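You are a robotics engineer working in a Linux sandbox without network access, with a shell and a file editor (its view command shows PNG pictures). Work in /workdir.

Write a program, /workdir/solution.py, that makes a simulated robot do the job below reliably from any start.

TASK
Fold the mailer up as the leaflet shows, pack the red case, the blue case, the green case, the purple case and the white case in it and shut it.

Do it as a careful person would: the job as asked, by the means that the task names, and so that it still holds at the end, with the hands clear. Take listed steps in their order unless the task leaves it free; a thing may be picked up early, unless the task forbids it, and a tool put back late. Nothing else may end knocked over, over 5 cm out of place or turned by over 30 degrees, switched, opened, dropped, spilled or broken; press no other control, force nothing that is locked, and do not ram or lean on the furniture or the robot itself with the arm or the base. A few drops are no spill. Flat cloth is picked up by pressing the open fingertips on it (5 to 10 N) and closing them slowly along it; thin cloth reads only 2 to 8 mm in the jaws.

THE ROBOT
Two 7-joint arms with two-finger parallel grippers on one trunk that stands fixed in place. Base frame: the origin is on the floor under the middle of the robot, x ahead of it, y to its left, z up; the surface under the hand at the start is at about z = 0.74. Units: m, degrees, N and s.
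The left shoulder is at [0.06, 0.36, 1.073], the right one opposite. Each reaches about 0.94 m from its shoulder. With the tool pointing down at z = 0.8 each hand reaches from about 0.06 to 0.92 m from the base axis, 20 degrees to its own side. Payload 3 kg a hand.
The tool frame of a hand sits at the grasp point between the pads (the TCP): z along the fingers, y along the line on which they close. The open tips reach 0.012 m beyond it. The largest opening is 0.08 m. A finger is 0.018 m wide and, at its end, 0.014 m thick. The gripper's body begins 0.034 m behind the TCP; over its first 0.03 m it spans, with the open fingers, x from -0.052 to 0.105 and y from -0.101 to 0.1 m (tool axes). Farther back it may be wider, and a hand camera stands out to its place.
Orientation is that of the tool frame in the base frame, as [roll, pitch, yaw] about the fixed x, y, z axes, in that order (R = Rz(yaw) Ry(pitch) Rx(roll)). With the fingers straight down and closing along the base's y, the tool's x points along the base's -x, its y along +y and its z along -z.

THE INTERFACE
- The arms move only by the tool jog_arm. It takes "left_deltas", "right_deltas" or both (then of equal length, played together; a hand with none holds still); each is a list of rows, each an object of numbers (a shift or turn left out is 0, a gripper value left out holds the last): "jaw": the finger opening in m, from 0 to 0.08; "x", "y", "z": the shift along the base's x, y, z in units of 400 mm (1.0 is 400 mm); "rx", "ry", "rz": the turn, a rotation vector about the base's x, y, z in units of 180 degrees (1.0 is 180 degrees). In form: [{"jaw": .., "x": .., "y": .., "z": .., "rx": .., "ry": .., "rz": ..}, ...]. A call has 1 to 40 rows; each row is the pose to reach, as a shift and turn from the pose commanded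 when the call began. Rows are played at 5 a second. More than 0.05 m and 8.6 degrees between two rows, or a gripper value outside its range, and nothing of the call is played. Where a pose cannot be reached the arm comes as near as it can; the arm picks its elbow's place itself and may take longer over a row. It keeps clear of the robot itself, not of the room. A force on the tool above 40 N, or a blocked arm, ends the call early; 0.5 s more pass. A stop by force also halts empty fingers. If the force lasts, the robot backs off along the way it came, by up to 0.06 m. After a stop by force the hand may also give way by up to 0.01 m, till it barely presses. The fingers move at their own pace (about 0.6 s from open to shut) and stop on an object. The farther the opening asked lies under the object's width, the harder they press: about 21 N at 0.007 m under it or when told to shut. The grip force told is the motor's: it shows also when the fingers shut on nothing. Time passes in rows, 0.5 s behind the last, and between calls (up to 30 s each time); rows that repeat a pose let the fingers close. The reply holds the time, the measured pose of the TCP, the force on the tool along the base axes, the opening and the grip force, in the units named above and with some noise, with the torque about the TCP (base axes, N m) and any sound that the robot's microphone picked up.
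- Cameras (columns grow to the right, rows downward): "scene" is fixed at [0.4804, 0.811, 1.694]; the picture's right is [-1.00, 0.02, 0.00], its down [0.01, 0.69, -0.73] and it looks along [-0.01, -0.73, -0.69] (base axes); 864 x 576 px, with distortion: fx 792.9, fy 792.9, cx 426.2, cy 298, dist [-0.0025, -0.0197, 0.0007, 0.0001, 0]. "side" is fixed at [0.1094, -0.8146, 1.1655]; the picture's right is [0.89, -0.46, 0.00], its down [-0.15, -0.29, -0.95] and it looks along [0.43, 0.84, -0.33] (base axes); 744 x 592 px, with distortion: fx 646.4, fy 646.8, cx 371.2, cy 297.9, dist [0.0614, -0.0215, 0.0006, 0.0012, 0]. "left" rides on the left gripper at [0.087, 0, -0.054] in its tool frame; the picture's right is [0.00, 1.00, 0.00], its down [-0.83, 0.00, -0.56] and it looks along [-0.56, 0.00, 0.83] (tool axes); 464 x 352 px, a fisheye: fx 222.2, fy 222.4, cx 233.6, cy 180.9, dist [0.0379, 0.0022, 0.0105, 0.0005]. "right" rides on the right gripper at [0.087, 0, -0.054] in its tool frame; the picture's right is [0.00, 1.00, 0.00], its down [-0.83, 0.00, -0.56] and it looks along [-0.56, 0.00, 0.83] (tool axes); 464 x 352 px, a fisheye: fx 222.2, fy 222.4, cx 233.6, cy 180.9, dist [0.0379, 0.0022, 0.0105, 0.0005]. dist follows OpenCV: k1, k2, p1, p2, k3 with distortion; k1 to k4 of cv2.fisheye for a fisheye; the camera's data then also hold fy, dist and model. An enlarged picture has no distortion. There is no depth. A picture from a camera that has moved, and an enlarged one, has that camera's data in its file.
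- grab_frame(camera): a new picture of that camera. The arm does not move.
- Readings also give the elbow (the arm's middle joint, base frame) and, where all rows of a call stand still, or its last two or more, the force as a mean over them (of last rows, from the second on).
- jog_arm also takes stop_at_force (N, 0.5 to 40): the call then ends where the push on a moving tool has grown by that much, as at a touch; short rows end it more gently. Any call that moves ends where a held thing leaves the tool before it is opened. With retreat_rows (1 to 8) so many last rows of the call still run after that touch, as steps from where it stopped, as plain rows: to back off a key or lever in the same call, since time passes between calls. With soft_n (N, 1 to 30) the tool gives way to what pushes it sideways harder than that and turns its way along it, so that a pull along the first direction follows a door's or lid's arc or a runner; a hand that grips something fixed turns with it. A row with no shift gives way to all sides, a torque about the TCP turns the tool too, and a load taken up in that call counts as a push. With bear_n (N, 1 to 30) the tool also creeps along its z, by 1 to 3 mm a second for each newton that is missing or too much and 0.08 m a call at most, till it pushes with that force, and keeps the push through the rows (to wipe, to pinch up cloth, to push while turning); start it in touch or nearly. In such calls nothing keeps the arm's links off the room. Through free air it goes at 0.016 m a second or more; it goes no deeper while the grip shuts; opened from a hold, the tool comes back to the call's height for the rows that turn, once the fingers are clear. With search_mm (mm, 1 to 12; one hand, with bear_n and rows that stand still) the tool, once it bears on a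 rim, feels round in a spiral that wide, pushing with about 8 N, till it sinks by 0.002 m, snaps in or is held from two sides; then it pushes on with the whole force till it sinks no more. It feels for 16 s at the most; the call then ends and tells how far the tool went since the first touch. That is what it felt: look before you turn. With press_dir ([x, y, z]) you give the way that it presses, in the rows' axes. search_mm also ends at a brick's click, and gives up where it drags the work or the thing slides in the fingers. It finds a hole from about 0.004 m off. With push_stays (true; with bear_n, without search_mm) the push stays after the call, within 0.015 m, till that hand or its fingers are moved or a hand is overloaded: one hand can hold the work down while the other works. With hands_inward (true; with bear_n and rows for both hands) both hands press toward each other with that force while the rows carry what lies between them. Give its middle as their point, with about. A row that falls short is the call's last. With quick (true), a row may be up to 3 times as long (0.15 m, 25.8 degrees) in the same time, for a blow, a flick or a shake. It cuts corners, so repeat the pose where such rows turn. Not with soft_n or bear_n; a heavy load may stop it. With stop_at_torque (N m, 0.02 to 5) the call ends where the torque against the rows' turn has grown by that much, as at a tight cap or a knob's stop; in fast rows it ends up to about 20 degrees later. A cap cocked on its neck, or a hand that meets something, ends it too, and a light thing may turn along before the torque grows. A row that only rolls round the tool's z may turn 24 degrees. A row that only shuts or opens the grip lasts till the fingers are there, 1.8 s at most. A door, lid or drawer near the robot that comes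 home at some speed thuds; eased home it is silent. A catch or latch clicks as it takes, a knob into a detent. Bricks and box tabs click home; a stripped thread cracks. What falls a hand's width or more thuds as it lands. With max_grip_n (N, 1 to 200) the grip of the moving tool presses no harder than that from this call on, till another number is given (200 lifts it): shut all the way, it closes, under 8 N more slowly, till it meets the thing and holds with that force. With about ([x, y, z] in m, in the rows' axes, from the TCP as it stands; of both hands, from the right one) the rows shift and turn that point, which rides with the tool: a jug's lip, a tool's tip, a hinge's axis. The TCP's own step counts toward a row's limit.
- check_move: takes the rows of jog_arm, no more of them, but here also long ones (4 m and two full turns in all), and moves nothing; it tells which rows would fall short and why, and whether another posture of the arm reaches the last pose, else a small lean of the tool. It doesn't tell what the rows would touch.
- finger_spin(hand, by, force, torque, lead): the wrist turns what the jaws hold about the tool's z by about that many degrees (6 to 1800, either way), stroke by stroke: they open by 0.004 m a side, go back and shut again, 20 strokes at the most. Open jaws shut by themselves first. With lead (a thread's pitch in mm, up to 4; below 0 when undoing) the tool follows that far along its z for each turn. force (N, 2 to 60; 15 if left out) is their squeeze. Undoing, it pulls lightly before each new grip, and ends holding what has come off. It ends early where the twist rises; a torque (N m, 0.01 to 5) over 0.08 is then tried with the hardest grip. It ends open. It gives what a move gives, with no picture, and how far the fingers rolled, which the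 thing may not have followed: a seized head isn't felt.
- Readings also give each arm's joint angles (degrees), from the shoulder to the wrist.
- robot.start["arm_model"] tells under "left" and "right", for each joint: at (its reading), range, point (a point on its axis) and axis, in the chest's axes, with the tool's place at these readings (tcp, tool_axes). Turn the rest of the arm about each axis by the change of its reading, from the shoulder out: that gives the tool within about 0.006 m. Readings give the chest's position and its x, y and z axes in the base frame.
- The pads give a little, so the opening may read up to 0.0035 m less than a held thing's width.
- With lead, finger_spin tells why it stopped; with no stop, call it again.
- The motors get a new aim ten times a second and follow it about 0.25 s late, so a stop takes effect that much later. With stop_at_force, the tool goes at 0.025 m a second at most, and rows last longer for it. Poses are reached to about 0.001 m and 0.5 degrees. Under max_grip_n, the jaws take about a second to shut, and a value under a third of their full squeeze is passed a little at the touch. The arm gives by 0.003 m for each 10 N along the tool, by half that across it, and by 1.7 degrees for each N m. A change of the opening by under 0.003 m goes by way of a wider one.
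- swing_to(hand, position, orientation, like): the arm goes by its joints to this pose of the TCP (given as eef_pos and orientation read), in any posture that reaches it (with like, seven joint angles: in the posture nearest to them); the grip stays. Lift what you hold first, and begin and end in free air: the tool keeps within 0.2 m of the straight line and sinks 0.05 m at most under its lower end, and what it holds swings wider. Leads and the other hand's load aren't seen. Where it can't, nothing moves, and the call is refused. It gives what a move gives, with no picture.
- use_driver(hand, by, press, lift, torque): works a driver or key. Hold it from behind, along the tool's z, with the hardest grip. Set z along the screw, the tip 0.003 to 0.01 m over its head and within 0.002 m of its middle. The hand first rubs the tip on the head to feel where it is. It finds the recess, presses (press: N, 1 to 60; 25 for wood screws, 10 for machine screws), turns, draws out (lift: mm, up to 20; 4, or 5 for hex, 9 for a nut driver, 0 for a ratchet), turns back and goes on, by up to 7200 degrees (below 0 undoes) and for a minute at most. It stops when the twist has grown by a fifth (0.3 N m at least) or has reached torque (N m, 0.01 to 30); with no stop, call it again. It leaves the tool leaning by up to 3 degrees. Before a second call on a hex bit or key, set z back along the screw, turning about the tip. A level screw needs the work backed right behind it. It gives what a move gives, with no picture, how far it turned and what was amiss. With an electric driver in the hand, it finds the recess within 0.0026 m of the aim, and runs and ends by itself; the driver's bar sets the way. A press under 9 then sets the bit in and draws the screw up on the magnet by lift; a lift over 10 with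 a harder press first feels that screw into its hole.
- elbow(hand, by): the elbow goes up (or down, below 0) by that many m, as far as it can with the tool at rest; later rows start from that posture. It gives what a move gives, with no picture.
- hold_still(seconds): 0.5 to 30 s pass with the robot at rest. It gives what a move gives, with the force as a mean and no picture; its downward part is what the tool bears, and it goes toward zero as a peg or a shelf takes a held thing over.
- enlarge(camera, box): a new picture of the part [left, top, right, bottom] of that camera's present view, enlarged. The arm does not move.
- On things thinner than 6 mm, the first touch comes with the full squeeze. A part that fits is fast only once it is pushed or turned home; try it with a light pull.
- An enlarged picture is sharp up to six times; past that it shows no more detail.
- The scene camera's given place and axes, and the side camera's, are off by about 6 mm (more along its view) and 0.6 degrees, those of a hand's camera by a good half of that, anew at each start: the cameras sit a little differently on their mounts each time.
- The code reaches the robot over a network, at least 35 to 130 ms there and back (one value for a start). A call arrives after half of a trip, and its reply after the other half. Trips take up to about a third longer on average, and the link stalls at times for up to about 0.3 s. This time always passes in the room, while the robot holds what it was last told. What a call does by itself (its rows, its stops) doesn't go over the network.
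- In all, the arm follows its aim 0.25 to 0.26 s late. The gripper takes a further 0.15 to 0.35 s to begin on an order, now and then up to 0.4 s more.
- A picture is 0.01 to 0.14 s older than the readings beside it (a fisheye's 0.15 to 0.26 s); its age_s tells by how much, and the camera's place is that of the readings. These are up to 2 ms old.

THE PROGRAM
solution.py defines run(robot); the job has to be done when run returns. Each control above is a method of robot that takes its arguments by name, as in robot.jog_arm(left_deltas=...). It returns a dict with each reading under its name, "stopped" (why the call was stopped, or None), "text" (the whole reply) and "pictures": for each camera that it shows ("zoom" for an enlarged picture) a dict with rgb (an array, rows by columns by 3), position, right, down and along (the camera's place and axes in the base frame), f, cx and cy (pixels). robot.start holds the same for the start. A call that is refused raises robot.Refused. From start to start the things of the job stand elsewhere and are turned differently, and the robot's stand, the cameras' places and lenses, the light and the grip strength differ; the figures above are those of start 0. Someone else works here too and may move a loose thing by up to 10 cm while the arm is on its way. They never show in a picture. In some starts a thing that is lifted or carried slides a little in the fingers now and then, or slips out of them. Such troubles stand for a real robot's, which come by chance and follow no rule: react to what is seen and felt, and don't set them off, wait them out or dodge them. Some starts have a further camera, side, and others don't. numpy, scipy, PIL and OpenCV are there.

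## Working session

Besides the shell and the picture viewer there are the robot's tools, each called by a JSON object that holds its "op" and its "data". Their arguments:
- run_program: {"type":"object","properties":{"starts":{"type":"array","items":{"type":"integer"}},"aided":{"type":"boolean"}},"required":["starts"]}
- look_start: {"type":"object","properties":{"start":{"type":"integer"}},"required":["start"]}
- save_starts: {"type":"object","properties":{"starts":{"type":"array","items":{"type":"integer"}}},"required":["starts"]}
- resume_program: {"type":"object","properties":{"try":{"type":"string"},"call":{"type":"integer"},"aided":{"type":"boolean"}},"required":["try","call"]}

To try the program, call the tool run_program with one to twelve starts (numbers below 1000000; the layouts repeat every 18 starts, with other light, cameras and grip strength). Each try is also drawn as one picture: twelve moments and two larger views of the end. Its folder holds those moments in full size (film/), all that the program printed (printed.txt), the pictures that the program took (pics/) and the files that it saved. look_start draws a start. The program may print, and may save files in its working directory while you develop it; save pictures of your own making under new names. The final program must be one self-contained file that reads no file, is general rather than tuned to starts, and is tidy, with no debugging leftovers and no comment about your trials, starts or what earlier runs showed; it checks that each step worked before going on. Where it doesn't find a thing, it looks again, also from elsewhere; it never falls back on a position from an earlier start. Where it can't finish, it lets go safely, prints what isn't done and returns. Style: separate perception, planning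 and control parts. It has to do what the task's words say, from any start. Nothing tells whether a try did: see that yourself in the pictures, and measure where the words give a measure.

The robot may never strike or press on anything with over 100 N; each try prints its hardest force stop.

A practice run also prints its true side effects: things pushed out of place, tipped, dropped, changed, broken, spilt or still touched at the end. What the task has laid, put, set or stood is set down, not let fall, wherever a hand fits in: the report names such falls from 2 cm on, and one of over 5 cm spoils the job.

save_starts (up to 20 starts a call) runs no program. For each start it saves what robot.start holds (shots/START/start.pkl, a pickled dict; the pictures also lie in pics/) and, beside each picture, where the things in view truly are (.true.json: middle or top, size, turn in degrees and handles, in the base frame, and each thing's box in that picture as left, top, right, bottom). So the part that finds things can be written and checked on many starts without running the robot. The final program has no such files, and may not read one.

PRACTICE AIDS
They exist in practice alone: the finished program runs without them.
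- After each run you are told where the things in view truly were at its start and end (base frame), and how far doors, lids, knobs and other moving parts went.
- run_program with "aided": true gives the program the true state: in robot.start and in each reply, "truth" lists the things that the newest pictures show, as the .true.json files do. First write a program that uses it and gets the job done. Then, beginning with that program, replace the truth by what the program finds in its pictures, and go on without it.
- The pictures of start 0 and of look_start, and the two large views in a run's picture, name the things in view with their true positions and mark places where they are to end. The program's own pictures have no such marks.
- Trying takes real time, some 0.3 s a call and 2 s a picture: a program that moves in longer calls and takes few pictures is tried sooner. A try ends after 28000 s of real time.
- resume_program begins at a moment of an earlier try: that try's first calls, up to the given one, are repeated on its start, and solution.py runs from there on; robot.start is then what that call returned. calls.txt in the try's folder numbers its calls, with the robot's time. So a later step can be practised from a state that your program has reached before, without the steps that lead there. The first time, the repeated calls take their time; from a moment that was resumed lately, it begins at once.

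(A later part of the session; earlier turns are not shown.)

{"op": "run_program", "data": {"starts": [0,2,3,7,13,15], "aided": true}}

```text
start 0: the program ran to its end; ended at 20 s after 17 calls; force stops 0; side effects: none; picture: runs/053_start0/film.png
truly, at the start (base frame, m): mailer middle [0.489, -0.114, 0.741], turned -69.0 degrees; red case middle [0.492, 0.09, 0.753], turned -16.0 degrees; mailer inside top [0.49, -0.113, 0.743], turned -69.0 degrees; blue case middle [0.728, 0.063, 0.753], turned -87.0 degrees; green case middle [0.41, 0.102, 0.753], turned -126.0 degrees; purple case middle [0.701, -0.251, 0.753], turned 151.0 degrees; white case middle [0.586, -0.29, 0.753], turned -14.0 degrees; wooden cloth tray middle [0.564, -0.42, 0.76], turned -90.0 degrees; casting flask middle [0.734, 0.38, 0.816], turned 90.0 degrees; mailer right side middle [0.53, -0.221, 0.741], turned to 0.0 degrees (shut 90.0, open 0.0); mailer right front ear middle [0.459, -0.248, 0.741], turned to 0.0 degrees (shut 90.0, open 0.0); mailer right back ear middle [0.599, -0.194, 0.741], turned to 0.0 degrees (shut 90.0, open 0.0); mailer left lid wing middle [0.589, 0.037, 0.741], turned to 0.0 degrees (shut 90.0, open 0.0); claw ring pattern middle [0.561, 0.387, 0.766], turned -99.0 degrees; mailer right lid wing middle [0.664, -0.159, 0.741], turned to 0.0 degrees (shut 90.0, open 0.0); mailer left back ear middle [0.517, 0.02, 0.741], turned to 0.0 degrees (shut 90.0, open 0.0)
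truly, at the end (base frame, m): mailer middle [0.488, -0.113, 0.741], turned -71.0 degrees; red case middle [0.492, 0.09, 0.753], turned -16.0 degrees; mailer inside top [0.489, -0.112, 0.743], turned -71.0 degrees; blue case middle [0.728, 0.063, 0.753], turned -87.0 degrees; green case middle [0.41, 0.102, 0.753], turned -126.0 degrees; purple case middle [0.701, -0.251, 0.753], turned 151.0 degrees; white case middle [0.586, -0.29, 0.753], turned -14.0 degrees; mailer back wall middle [0.559, -0.089, 0.742], turned to 0.0 degrees (shut 90.0, open 0.0); mailer front wall middle [0.416, -0.137, 0.742], turned to 0.0 degrees (shut 90.0, open 0.0); mailer wall top middle [0.396, -0.144, 0.742], turned to -0.0 degrees (shut 90.0, open 0.0); mailer right side middle [0.524, -0.222, 0.742], turned to 0.1 degrees (shut 90.0, open 0.0); mailer left side middle [0.451, -0.004, 0.742], turned to 0.1 degrees (shut 90.0, open 0.0); mailer inner wall middle [0.375, -0.15, 0.742], turned to -0.0 degrees (shut 90.0, open 0.0); mailer right back ear middle [0.595, -0.198, 0.742], turned to 0.1 degrees (shut 90.0, open 0.0); mailer right front ear middle [0.452, -0.246, 0.742], turned to 0.0 degrees (shut 90.0, open 0.0); mailer left back ear middle [0.522, 0.02, 0.742], turned to 0.1 degrees (shut 90.0, open 0.0)
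truly, parts that move: mailer right side turns from 90 (shut) to 0 (open) degrees: 0 at the start, 0 to 0.1 on the way, 0.1 at the end; mailer right front ear turns from 90 (shut) to 0 (open) degrees: 0 at the start, 0 to 0 on the way, 0 at the end; mailer right back ear turns from 90 (shut) to 0 (open) degrees: 0 at the start, 0 to 0.1 on the way, 0.1 at the end; mailer left lid wing turns from 90 (shut) to 0 (open) degrees: 0 at the start, 0 to 0 on the way, 0 at the end; mailer right lid wing turns from 90 (shut) to 0 (open) degrees: 0 at the start, 0 to 0 on the way, 0 at the end; mailer left back ear turns from 90 (shut) to 0 (open) degrees: 0 at the start, 0 to 0.1 on the way, 0.1 at the end; mailer back wall turns from 90 (shut) to 0 (open) degrees: -0 at the start, -0 to -0 on the way, 0 at the end; mailer front wall turns from 90 (shut) to 0 (open) degrees: -0 at the start, -0 to -0 on the way, 0 at the end

start 2: the program ran to its end; ended at 19 s after 17 calls; force stops 0; side effects: none; picture: runs/053_start2/film.png
truly, at the start (base frame, m): mailer middle [0.475, 0.051, 0.741], turned -59.0 degrees; red case middle [0.431, 0.257, 0.753], turned 66.0 degrees; mailer inside top [0.477, 0.052, 0.743], turned -59.0 degrees; blue case middle [0.532, 0.301, 0.753], turned 43.0 degrees; green case middle [0.66, 0.266, 0.753], turned 142.0 degrees; purple case middle [0.492, -0.165, 0.753], turned 76.0 degrees; white case middle [0.705, -0.128, 0.753], turned -162.0 degrees; casting flask middle [0.734, 0.48, 0.816], turned 90.0 degrees; mailer left lid wing middle [0.548, 0.217, 0.741], turned to 0.0 degrees (shut 90.0, open 0.0); claw ring pattern middle [0.561, 0.487, 0.766], turned -99.0 degrees; mailer lid flap middle [0.657, 0.159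, 0.741], turned to 0.0 degrees (shut 90.0, open 0.0); mailer leaflet middle [0.896, -0.07, 0.873], turned -91.0 degrees; wooden cloth tray middle [0.564, -0.32, 0.76], turned -90.0 degrees; mailer left back ear middle [0.481, 0.187, 0.741], turned to 0.0 degrees (shut 90.0, open 0.0); mailer lid middle [0.6, 0.125, 0.741], turned to -0.0 degrees (shut 90.0, open 0.0); mailer right back ear middle [0.598, -0.01, 0.741], turned to 0.0 degrees (shut 90.0, open 0.0)
truly, at the end (base frame, m): mailer middle [0.472, 0.052, 0.741], turned -61.0 degrees; red case middle [0.431, 0.257, 0.753], turned 66.0 degrees; mailer inside top [0.474, 0.053, 0.743], turned -61.0 degrees; blue case middle [0.532, 0.301, 0.753], turned 43.0 degrees; green case middle [0.66, 0.266, 0.753], turned 142.0 degrees; purple case middle [0.492, -0.165, 0.753], turned 76.0 degrees; white case middle [0.705, -0.128, 0.753], turned -162.0 degrees; mailer back wall middle [0.538, 0.089, 0.742], turned to 0.0 degrees (shut 90.0, open 0.0); mailer front wall middle [0.406, 0.015, 0.742], turned to 0.0 degrees (shut 90.0, open 0.0); mailer wall top middle [0.387, 0.005, 0.742], turned to -0.0 degrees (shut 90.0, open 0.0); mailer right side middle [0.528, -0.049, 0.742], turned to 0.1 degrees (shut 90.0, open 0.0); mailer left side middle [0.416, 0.153, 0.742], turned to 0.0 degrees (shut 90.0, open 0.0); mailer inner wall middle [0.368, -0.006, 0.742], turned to -0.0 degrees (shut 90.0, open 0.0); mailer right back ear middle [0.593, -0.012, 0.742], turned to 0.1 degrees (shut 90.0, open 0.0); mailer right front ear middle [0.462, -0.085, 0.742], turned to 0.0 degrees (shut 90.0, open 0.0); mailer left back ear middle [0.481, 0.189, 0.742], turned to 0.1 degrees (shut 90.0, open 0.0)
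truly, parts that move: mailer left lid wing turns from 90 (shut) to 0 (open) degrees: 0 at the start, 0 to 0 on the way, 0 at the end; mailer lid flap turns from 90 (shut) to 0 (open) degrees: 0 at the start, 0 to 0 on the way, 0 at the end; mailer left back ear turns from 90 (shut) to 0 (open) degrees: 0 at the start, 0 to 0.1 on the way, 0.1 at the end; mailer lid turns from 90 (shut) to 0 (open) degrees: -0 at the start, -0 to -0 on the way, -0 at the end; mailer right back ear turns from 90 (shut) to 0 (open) degrees: 0 at the start, 0 to 0.1 on the way, 0.1 at the end; mailer back wall turns from 90 (shut) to 0 (open) degrees: -0 at the start, -0 to -0 on the way, 0 at the end; mailer right front ear turns from 90 (shut) to 0 (open) degrees: 0 at the start, 0 to 0 on the way, 0 at the end; mailer left side turns from 90 (shut) to 0 (open) degrees: 0 at the start, 0 to 0 on the way, 0 at the end

start 3: the program ran to its end; ended at 19 s after 17 calls; force stops 0; side effects: none; picture: runs/053_start3/film.png
truly, at the start (base frame, m): mailer middle [0.48, 0.032, 0.741], turned 105.0 degrees; red case middle [0.535, 0.22, 0.753], turned 174.0 degrees; mailer inside top [0.478, 0.031, 0.743], turned 105.0 degrees; blue case middle [0.721, 0.057, 0.753], turned -71.0 degrees; green case middle [0.665, 0.14, 0.753], turned 166.0 degrees; purple case middle [0.594, -0.278, 0.753], turned 117.0 degrees; white case middle [0.696, -0.177, 0.753], turned -125.0 degrees; casting flask middle [0.734, 0.38, 0.816], turned 90.0 degrees; claw ring pattern middle [0.561, 0.387, 0.766], turned -99.0 degrees; claw ring pattern middle [0.561, 0.429, 0.766], turned -87.0 degrees; claw ring pattern middle [0.561, 0.471, 0.766], turned -95.0 degrees; drilled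 block middle [0.584, 0.45, 0.747], turned -90.0 degrees; crest ring pattern middle [0.607, 0.513, 0.766], turned -83.0 degrees; mailer right front ear middle [0.524, 0.162, 0.741], turned to 0.0 degrees (shut 90.0, open 0.0); claw ring pattern middle [0.561, 0.513, 0.766], turned -83.0 degrees; wooden cloth tray middle [0.564, -0.42, 0.76], turned -90.0 degrees
truly, at the end (base frame, m): mailer middle [0.479, 0.032, 0.741], turned 102.0 degrees; red case middle [0.535, 0.22, 0.753], turned 174.0 degrees; mailer inside top [0.477, 0.032, 0.743], turned 102.0 degrees; blue case middle [0.721, 0.057, 0.753], turned -71.0 degrees; green case middle [0.665, 0.14, 0.753], turned 166.0 degrees; purple case middle [0.594, -0.278, 0.753], turned 117.0 degrees; white case middle [0.696, -0.177, 0.753], turned -125.0 degrees; mailer front wall middle [0.552, 0.048, 0.742], turned to 0.0 degrees (shut 90.0, open 0.0); mailer back wall middle [0.405, 0.016, 0.742], turned to 0.0 degrees (shut 90.0, open 0.0); mailer wall top middle [0.574, 0.053, 0.742], turned to -0.0 degrees (shut 90.0, open 0.0); mailer left side middle [0.503, -0.08, 0.742], turned to 0.0 degrees (shut 90.0, open 0.0); mailer right side middle [0.454, 0.145, 0.742], turned to 0.0 degrees (shut 90.0, open 0.0); mailer inner wall middle [0.595, 0.057, 0.742], turned to -0.0 degrees (shut 90.0, open 0.0); mailer left front ear middle [0.577, -0.064, 0.742], turned to 0.0 degrees (shut 90.0, open 0.0); mailer left back ear middle [0.43, -0.096, 0.742], turned to 0.0 degrees (shut 90.0, open 0.0); mailer right front ear middle [0.529, 0.161, 0.742], turned to 0.0 degrees (shut 90.0, open 0.0)
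truly, parts that move: mailer right front ear turns from 90 (shut) to 0 (open) degrees: 0 at the start, 0 to 0 on the way, 0 at the end; mailer right side turns from 90 (shut) to 0 (open) degrees: 0 at the start, 0 to 0 on the way, 0 at the end; mailer left side turns from 90 (shut) to 0 (open) degrees: 0 at the start, 0 to 0 on the way, 0 at the end; mailer left front ear turns from 90 (shut) to 0 (open) degrees: -0 at the start, -0 to -0 on the way, 0 at the end; mailer inner wall turns from 90 (shut) to 0 (open) degrees: 0 at the start, 0 to 0 on the way, -0 at the end; mailer wall top turns from 90 (shut) to 0 (open) degrees: -0 at the start, -0 to -0 on the way, -0 at the end; mailer front wall turns from 90 (shut) to 0 (open) degrees: -0 at the start, -0 to -0 on the way, 0 at the end; mailer left back ear turns from 90 (shut) to 0 (open) degrees: 0 at the start, 0 to 0 on the way, 0 at the end

start 7: the program ran to its end; ended at 19 s after 17 calls; force stops 0; side effects: none; picture: runs/053_start7/film.png
truly, at the start (base frame, m): mailer middle [0.642, 0.082, 0.741], turned -83.0 degrees; red case middle [0.598, 0.284, 0.753], turned -169.0 degrees; mailer inside top [0.643, 0.083, 0.743], turned -83.0 degrees; blue case middle [0.788, 0.307, 0.753], turned 107.0 degrees; green case middle [0.861, 0.273, 0.753], turned 75.0 degrees; purple case middle [0.737, -0.12, 0.753], turned -52.0 degrees; white case middle [0.659, -0.12, 0.753], turned -176.0 degrees; mailer right front ear middle [0.58, -0.041, 0.741], turned to 0.0 degrees (shut 90.0, open 0.0); mailer right side middle [0.655, -0.032, 0.741], turned to 0.0 degrees (shut 90.0, open 0.0); mailer inner wall middle [0.524, 0.068, 0.741], turned to -0.0 degrees (shut 90.0, open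 0.0); mailer left front ear middle [0.553, 0.188, 0.741], turned to 0.0 degrees (shut 90.0, open 0.0); mailer wall top middle [0.545, 0.071, 0.741], turned to -0.0 degrees (shut 90.0, open 0.0); mailer front wall middle [0.567, 0.074, 0.741], turned to -0.0 degrees (shut 90.0, open 0.0); wooden cloth tray middle [0.714, -0.27, 0.76], turned -90.0 degrees; mailer left side middle [0.628, 0.197, 0.741], turned to 0.0 degrees (shut 90.0, open 0.0); mailer right back ear middle [0.729, -0.023, 0.741], turned to 0.0 degrees (shut 90.0, open 0.0)
truly, at the end (base frame, m): mailer middle [0.642, 0.084, 0.742], turned -86.0 degrees; red case middle [0.598, 0.284, 0.753], turned -169.0 degrees; mailer inside top [0.643, 0.084, 0.743], turned -86.0 degrees; blue case middle [0.788, 0.307, 0.753], turned 107.0 degrees; green case middle [0.861, 0.273, 0.753], turned 75.0 degrees; purple case middle [0.737, -0.12, 0.753], turned -52.0 degrees; white case middle [0.659, -0.12, 0.753], turned -176.0 degrees; mailer front wall middle [0.567, 0.078, 0.742], turned to 0.0 degrees (shut 90.0, open 0.0); mailer back wall middle [0.717, 0.089, 0.742], turned to -0.0 degrees (shut 90.0, open 0.0); mailer wall top middle [0.545, 0.077, 0.742], turned to -0.0 degrees (shut 90.0, open 0.0); mailer right side middle [0.65, -0.031, 0.742], turned to 0.0 degrees (shut 90.0, open 0.0); mailer left side middle [0.633, 0.199, 0.742], turned to 0.0 degrees (shut 90.0, open 0.0); mailer inner wall middle [0.523, 0.075, 0.742], turned to -0.0 degrees (shut 90.0, open 0.0); mailer right back ear middle [0.724, -0.026, 0.742], turned to 0.0 degrees (shut 90.0, open 0.0); mailer right front ear middle [0.574, -0.036, 0.742], turned to 0.0 degrees (shut 90.0, open 0.0); mailer left back ear middle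 [0.708, 0.203, 0.742], turned to 0.1 degrees (shut 90.0, open 0.0)
truly, parts that move: mailer right front ear turns from 90 (shut) to 0 (open) degrees: 0 at the start, 0 to 0 on the way, 0 at the end; mailer right side turns from 90 (shut) to 0 (open) degrees: 0 at the start, 0 to 0 on the way, 0 at the end; mailer inner wall turns from 90 (shut) to 0 (open) degrees: -0 at the start, -0 to -0 on the way, -0 at the end; mailer left front ear turns from 90 (shut) to 0 (open) degrees: 0 at the start, 0 to 0 on the way, 0 at the end; mailer wall top turns from 90 (shut) to 0 (open) degrees: -0 at the start, -0 to -0 on the way, -0 at the end; mailer front wall turns from 90 (shut) to 0 (open) degrees: -0 at the start, -0 to -0 on the way, 0 at the end; mailer left side turns from 90 (shut) to 0 (open) degrees: 0 at the start, 0 to 0 on the way, 0 at the end; mailer right back ear turns from 90 (shut) to 0 (open) degrees: 0 at the start, 0 to 0 on the way, 0 at the end

start 13: the program ran to its end; ended at 19 s after 17 calls; force stops 0; side effects: none; picture: runs/053_start13/film.png
truly, at the start (base frame, m): mailer middle [0.659, -0.095, 0.741], turned -107.0 degrees; red case middle [0.594, 0.107, 0.753], turned -44.0 degrees; mailer inside top [0.661, -0.095, 0.743], turned -107.0 degrees; blue case middle [0.77, 0.106, 0.753], turned -120.0 degrees; green case middle [0.7, 0.118, 0.753], turned -161.0 degrees; purple case middle [0.859, -0.291, 0.753], turned -78.0 degrees; white case middle [0.731, -0.323, 0.753], turned -137.0 degrees; mailer right side middle [0.625, -0.205, 0.741], turned to 0.0 degrees (shut 90.0, open 0.0); mailer right back ear middle [0.696, -0.227, 0.741], turned to 0.0 degrees (shut 90.0, open 0.0); mailer right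 front ear middle [0.552, -0.182, 0.741], turned to 0.0 degrees (shut 90.0, open 0.0); mailer right lid wing middle [0.769, -0.239, 0.741], turned to 0.0 degrees (shut 90.0, open 0.0); mailer left front ear middle [0.62, 0.037, 0.741], turned to 0.0 degrees (shut 90.0, open 0.0); wooden cloth tray middle [0.714, -0.47, 0.76], turned -90.0 degrees; mailer back wall middle [0.731, -0.117, 0.741], turned to -0.0 degrees (shut 90.0, open 0.0); mailer front wall middle [0.587, -0.073, 0.741], turned to -0.0 degrees (shut 90.0, open 0.0); mailer wall top middle [0.566, -0.066, 0.741], turned to -0.0 degrees (shut 90.0, open 0.0)
truly, at the end (base frame, m): mailer middle [0.659, -0.095, 0.741], turned -105.0 degrees; red case middle [0.594, 0.107, 0.753], turned -44.0 degrees; mailer inside top [0.661, -0.096, 0.743], turned -105.0 degrees; blue case middle [0.77, 0.106, 0.753], turned -120.0 degrees; green case middle [0.7, 0.118, 0.753], turned -161.0 degrees; purple case middle [0.859, -0.291, 0.753], turned -78.0 degrees; white case middle [0.731, -0.323, 0.753], turned -137.0 degrees; mailer front wall middle [0.586, -0.076, 0.742], turned to 0.0 degrees (shut 90.0, open 0.0); mailer back wall middle [0.732, -0.115, 0.742], turned to 0.0 degrees (shut 90.0, open 0.0); mailer wall top middle [0.565, -0.071, 0.742], turned to -0.0 degrees (shut 90.0, open 0.0); mailer left side middle [0.689, 0.016, 0.742], turned to 0.0 degrees (shut 90.0, open 0.0); mailer right side middle [0.63, -0.207, 0.742], turned to 0.0 degrees (shut 90.0, open 0.0); mailer inner wall middle [0.544, -0.065, 0.742], turned to -0.0 degrees (shut 90.0, open 0.0); mailer left front ear middle [0.615, 0.035, 0.742], turned to 0.0 degrees (shut 90.0, open 0.0); mailer left back ear middle [0.761, -0.004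, 0.742], turned to 0.0 degrees (shut 90.0, open 0.0); mailer right front ear middle [0.556, -0.187, 0.742], turned to 0.0 degrees (shut 90.0, open 0.0)
truly, parts that move: mailer right side turns from 90 (shut) to 0 (open) degrees: 0 at the start, 0 to 0 on the way, 0 at the end; mailer right back ear turns from 90 (shut) to 0 (open) degrees: 0 at the start, 0 to 0 on the way, 0 at the end; mailer right front ear turns from 90 (shut) to 0 (open) degrees: 0 at the start, 0 to 0 on the way, 0 at the end; mailer right lid wing turns from 90 (shut) to 0 (open) degrees: 0 at the start, 0 to 0 on the way, 0 at the end; mailer left front ear turns from 90 (shut) to 0 (open) degrees: 0 at the start, 0 to 0 on the way, 0 at the end; mailer back wall turns from 90 (shut) to 0 (open) degrees: -0 at the start, -0 to -0 on the way, 0 at the end; mailer front wall turns from 90 (shut) to 0 (open) degrees: -0 at the start, -0 to -0 on the way, 0 at the end; mailer wall top turns from 90 (shut) to 0 (open) degrees: -0 at the start, -0 to -0 on the way, -0 at the end

start 15: the program ran to its end; ended at 22 s after 17 calls; force stops 0; side effects: none; picture: runs/053_start15/film.png
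truly, at the start (base frame, m): mailer middle [0.48, 0.108, 0.741], turned -108.0 degrees; red case middle [0.689, 0.217, 0.753], turned -117.0 degrees; mailer inside top [0.481, 0.108, 0.743], turned -108.0 degrees; blue case middle [0.541, 0.282, 0.753], turned -23.0 degrees; green case middle [0.722, 0.283, 0.753], turned 107.0 degrees; purple case middle [0.738, -0.174, 0.753], turned -35.0 degrees; white case middle [0.658, -0.157, 0.753], turned 106.0 degrees; claw ring pattern middle [0.561, 0.487, 0.766], turned -99.0 degrees; casting flask middle [0.734, 0.48, 0.816], turned 90.0 degrees; mailer left side middle [0.515, 0.218, 0.741], turned to 0.0 degrees (shut 90.0, open 0.0); mailer left back ear middle [0.585, 0.195, 0.741], turned to 0.0 degrees (shut 90.0, open 0.0); mailer left front ear middle [0.442, 0.241, 0.741], turned to 0.0 degrees (shut 90.0, open 0.0); claw ring pattern middle [0.561, 0.529, 0.766], turned -87.0 degrees; mailer left lid wing middle [0.652, 0.164, 0.741], turned to 0.0 degrees (shut 90.0, open 0.0); drilled block middle [0.584, 0.55, 0.747], turned -90.0 degrees; claw ring pattern middle [0.561, 0.571, 0.766], turned -95.0 degrees
truly, at the end (base frame, m): mailer middle [0.482, 0.108, 0.741], turned -105.0 degrees; red case middle [0.689, 0.217, 0.753], turned -117.0 degrees; mailer inside top [0.484, 0.108, 0.743], turned -105.0 degrees; blue case middle [0.541, 0.282, 0.753], turned -23.0 degrees; green case middle [0.722, 0.283, 0.753], turned 107.0 degrees; purple case middle [0.738, -0.174, 0.753], turned -35.0 degrees; white case middle [0.658, -0.157, 0.753], turned 106.0 degrees; mailer front wall middle [0.41, 0.128, 0.742], turned to 0.0 degrees (shut 90.0, open 0.0); mailer back wall middle [0.555, 0.089,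 0.742], turned to 0.0 degrees (shut 90.0, open 0.0); mailer wall top middle [0.389, 0.133, 0.742], turned to -0.0 degrees (shut 90.0, open 0.0); mailer right side middle [0.453, -0.003, 0.742], turned to 0.1 degrees (shut 90.0, open 0.0); mailer left side middle [0.512, 0.219, 0.742], turned to 0.0 degrees (shut 90.0, open 0.0); mailer inner wall middle [0.368, 0.139, 0.742], turned to -0.0 degrees (shut 90.0, open 0.0); mailer right back ear middle [0.525, -0.022, 0.742], turned to 0.1 degrees (shut 90.0, open 0.0); mailer right front ear middle [0.379, 0.017, 0.742], turned to 0.0 degrees (shut 90.0, open 0.0); mailer left back ear middle [0.584, 0.2, 0.742], turned to 0.1 degrees (shut 90.0, open 0.0)
truly, parts that move: mailer left side turns from 90 (shut) to 0 (open) degrees: 0 at the start, 0 to 0 on the way, 0 at the end; mailer left back ear turns from 90 (shut) to 0 (open) degrees: 0 at the start, 0 to 0.1 on the way, 0.1 at the end; mailer left front ear turns from 90 (shut) to 0 (open) degrees: 0 at the start, 0 to 0 on the way, 0 at the end; mailer left lid wing turns from 90 (shut) to 0 (open) degrees: 0 at the start, 0 to 0 on the way, 0 at the end; mailer back wall turns from 90 (shut) to 0 (open) degrees: -0 at the start, -0 to -0 on the way, 0 at the end; mailer lid turns from 90 (shut) to 0 (open) degrees: -0 at the start, -0 to -0 on the way, -0 at the end; mailer right lid wing turns from 90 (shut) to 0 (open) degrees: 0 at the start, 0 to 0 on the way, 0 at the end; mailer front wall turns from 90 (shut) to 0 (open) degrees: -0 at the start, -0 to -0 on the way, 0 at the end
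```

```bash
cd /workdir; ls -ld --time-style=full-iso runs/053*; ls -l --time-style=full-iso runs/053_start0 runs/053_start15 runs/053_start0/pics| head -50; cat runs/053_start0/log.txt runs/053_start0/*/log.txt 2>/dev/null| cut -c1-250
```

```text
drwxr-xr-x 4 agent agent 4096 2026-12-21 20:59:58.548495756 +0000 runs/053_start0
drwxr-xr-x 4 agent agent 4096 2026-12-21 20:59:55.744495611 +0000 runs/053_start13
drwxr-xr-x 4 agent agent 4096 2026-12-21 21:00:25.396497138 +0000 runs/053_start15
drwxr-xr-x 4 agent agent 4096 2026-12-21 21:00:25.164497126 +0000 runs/053_start2
drwxr-xr-x 4 agent agent 4096 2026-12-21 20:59:57.736495714 +0000 runs/053_start3
drwxr-xr-x 4 agent agent 4096 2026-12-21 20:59:47.776495201 +0000 runs/053_start7
runs/053_start0:
total 5932
-rw-r--r-- 1 agent agent     311 1970-01-01 00:00:00.000000000 +0000 calls.txt
-rw-r--r-- 1 agent agent 4950905 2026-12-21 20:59:45.956495107 +0000 data.pkl
drwxr-xr-x 2 agent agent    4096 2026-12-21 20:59:58.520495754 +0000 film
-rw-r--r-- 1 agent agent 1080439 1970-01-01 00:00:00.000000000 +0000 film.png
-rw-r--r-- 1 agent agent     425 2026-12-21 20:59:45.948495107 +0000 log.txt
drwxr-xr-x 2 agent agent    4096 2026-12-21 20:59:45.925432941 +0000 pics
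-rw-r--r-- 1 agent agent       0 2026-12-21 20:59:18.031880664 +0000 printed.txt
-rw-r--r-- 1 agent agent   21672 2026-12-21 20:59:16.873942883 +0000 solution.py

runs/053_start0/pics:
total 3572
-rw-r--r-- 1 agent agent    269 1970-01-01 00:00:00.000000000 +0000 000_left.json
-rw-r--r-- 1 agent agent 210111 1970-01-01 00:00:00.000000000 +0000 000_left.png
-rw-r--r-- 1 agent agent    271 1970-01-01 00:00:00.000000000 +0000 000_right.json
-rw-r--r-- 1 agent agent 199852 1970-01-01 00:00:00.000000000 +0000 000_right.png
-rw-r--r-- 1 agent agent    273 1970-01-01 00:00:00.000000000 +0000 000_scene.json
-rw-r--r-- 1 agent agent 594472 1970-01-01 00:00:00.000000000 +0000 000_scene.png
-rw-r--r-- 1 agent agent    275 1970-01-01 00:00:00.000000000 +0000 000_side.json
-rw-r--r-- 1 agent agent 579454 1970-01-01 00:00:00.000000000 +0000 000_side.png
-rw-r--r-- 1 agent agent    267 1970-01-01 00:00:00.000000000 +0000 002_left.json
-rw-r--r-- 1 agent agent 207256 1970-01-01 00:00:00.000000000 +0000 002_left.png
-rw-r--r-- 1 agent agent    269 1970-01-01 00:00:00.000000000 +0000 003_right.json
-rw-r--r-- 1 agent agent 207137 1970-01-01 00:00:00.000000000 +0000 003_right.png
-rw-r--r-- 1 agent agent    275 1970-01-01 00:00:00.000000000 +0000 004_scene.json
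-rw-r--r-- 1 agent agent 595817 1970-01-01 00:00:00.000000000 +0000 004_scene.png
-rw-r--r-- 1 agent agent    275 1970-01-01 00:00:00.000000000 +0000 006_left.json
-rw-r--r-- 1 agent agent 197826 1970-01-01 00:00:00.000000000 +0000 006_left.png
-rw-r--r-- 1 agent agent    274 1970-01-01 00:00:00.000000000 +0000 007_right.json
-rw-r--r-- 1 agent agent 196005 1970-01-01 00:00:00.000000000 +0000 007_right.png
-rw-r--r-- 1 agent agent    267 1970-01-01 00:00:00.000000000 +0000 010_left.json
-rw-r--r-- 1 agent agent 196908 1970-01-01 00:00:00.000000000 +0000 010_left.png
-rw-r--r-- 1 agent agent    272 1970-01-01 00:00:00.000000000 +0000 011_right.json
-rw-r--r-- 1 agent agent 199679 1970-01-01 00:00:00.000000000 +0000 011_right.png
-rw-r--r-- 1 agent agent    275 1970-01-01 00:00:00.000000000 +0000 019_right.json
-rw-r--r-- 1 agent agent 199176 1970-01-01 00:00:00.000000000 +0000 019_right.png

runs/053_start15:
total 6080
-rw-r--r-- 1 agent agent     314 1970-01-01 00:00:00.000000000 +0000 calls.txt
-rw-r--r-- 1 agent agent 4951240 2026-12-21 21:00:12.144496456 +0000 data.pkl
drwxr-xr-x 2 agent agent    4096 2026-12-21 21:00:25.360497137 +0000 film
-rw-r--r-- 1 agent agent 1232240 1970-01-01 00:00:00.000000000 +0000 film.png
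-rw-r--r-- 1 agent agent     429 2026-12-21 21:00:12.132496455 +0000 log.txt
drwxr-xr-x 2 agent agent    4096 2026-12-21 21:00:12.108930141 +0000 pics
-rw-r--r-- 1 agent agent       0 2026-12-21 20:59:45.980495108 +0000 printed.txt
-rw-r--r-- 1 agent agent   21672 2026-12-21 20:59:44.908109272 +0000 solution.py
pressed t=16 |r [-0.1  0.6 15. ] F[ 0.3 -1.9  7.1] j79.8 |M[0. 0. 1.] -69.0 t0 | 
turned t=18 |r [-0.4  0.5 15. ] F[-1.5  0.4  7.8] j79.8 |M[-1.3 -0.6  1. ] -71.0 t0 | 
g0.1 M[-0.4 -0.   1.4]
after t=20 |r [  1.8  -0.  111.6] F[-0.   0.2  0.2] j79.9 |M[-1.3 -0.6  1. ] -71.0 t0 | 
-69.0 {'name': 'mailer', 'centre': [0.488, -0.113, 0.741], 'size': [0.193, 0.113, 0.003], 'yaw': -71.0, 'tilt': 0, 'foot_top_z': [0.74, 0.743]}
```

```bash
cd /workdir; for d in runs/053*; do echo $d $(stat -c %y $d/solution.py | cut -c12-19) $(stat -c %y $d/data.pkl | cut -c12-19) $(stat -c %y $d | cut -c12-19); done; df -h /workdir | tail -1; du -sh runs
cat > dev/mont.py <<'EOF'
import cv2,numpy as np
def mont(ims,cols,path,scale=1):
    h=max(i.shape[0] for i in ims); w=max(i.shape[1] for i in ims)
    L=[cv2.copyMakeBorder(np.ascontiguousarray(i if i.ndim==3 else np.dstack([i]*3)).astype(np.uint8),0,h-i.shape[0],0,w-i.shape[1],0) for i in ims]
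    while len(L)%cols: L.append(np.zeros_like(L[0]))
    m=np.vstack([np.hstack(L[i:i+cols]) for i in range(0,len(L),cols)])
    if scale!=1: m=cv2.resize(m,None,fx=scale,fy=scale,interpolation=cv2.INTER_AREA if scale<1 else cv2.INTER_CUBIC)
    cv2.imwrite(path,m[...,::-1])
EOF
cd dev; python3 -c "
import pickle,glob
from mont import *
ims=[]
for s in (0,3,7):
    D=pickle.load(open(f'../runs/053_start{s}/data.pkl','rb'))
    ims+=[d['pic']['rgb'] for d in D if d['cam']!='scene'][:4]
print(D[0]['keys'],D[0]['pic'].keys())
mont(ims,4,'../v/m.png')"
```

```text
runs/053_start0 20:59:16 20:59:45 20:59:58
runs/053_start13 20:59:14 20:59:43 20:59:55
runs/053_start15 20:59:44 21:00:12 21:00:25
runs/053_start2 20:59:47 21:00:11 21:00:25
runs/053_start3 20:59:16 20:59:45 20:59:57
runs/053_start7 20:59:12 20:59:40 20:59:47
/dev/vda        252G  2.0G   80G   3% /
503M	runs
['stopped', 'text', 'taken', 'truth', 'pictures'] dict_keys(['position', 'right', 'down', 'along', 'f', 'cx', 'cy', 'fy', 'dist', 'model', 'age_s', 'rgb'])
```

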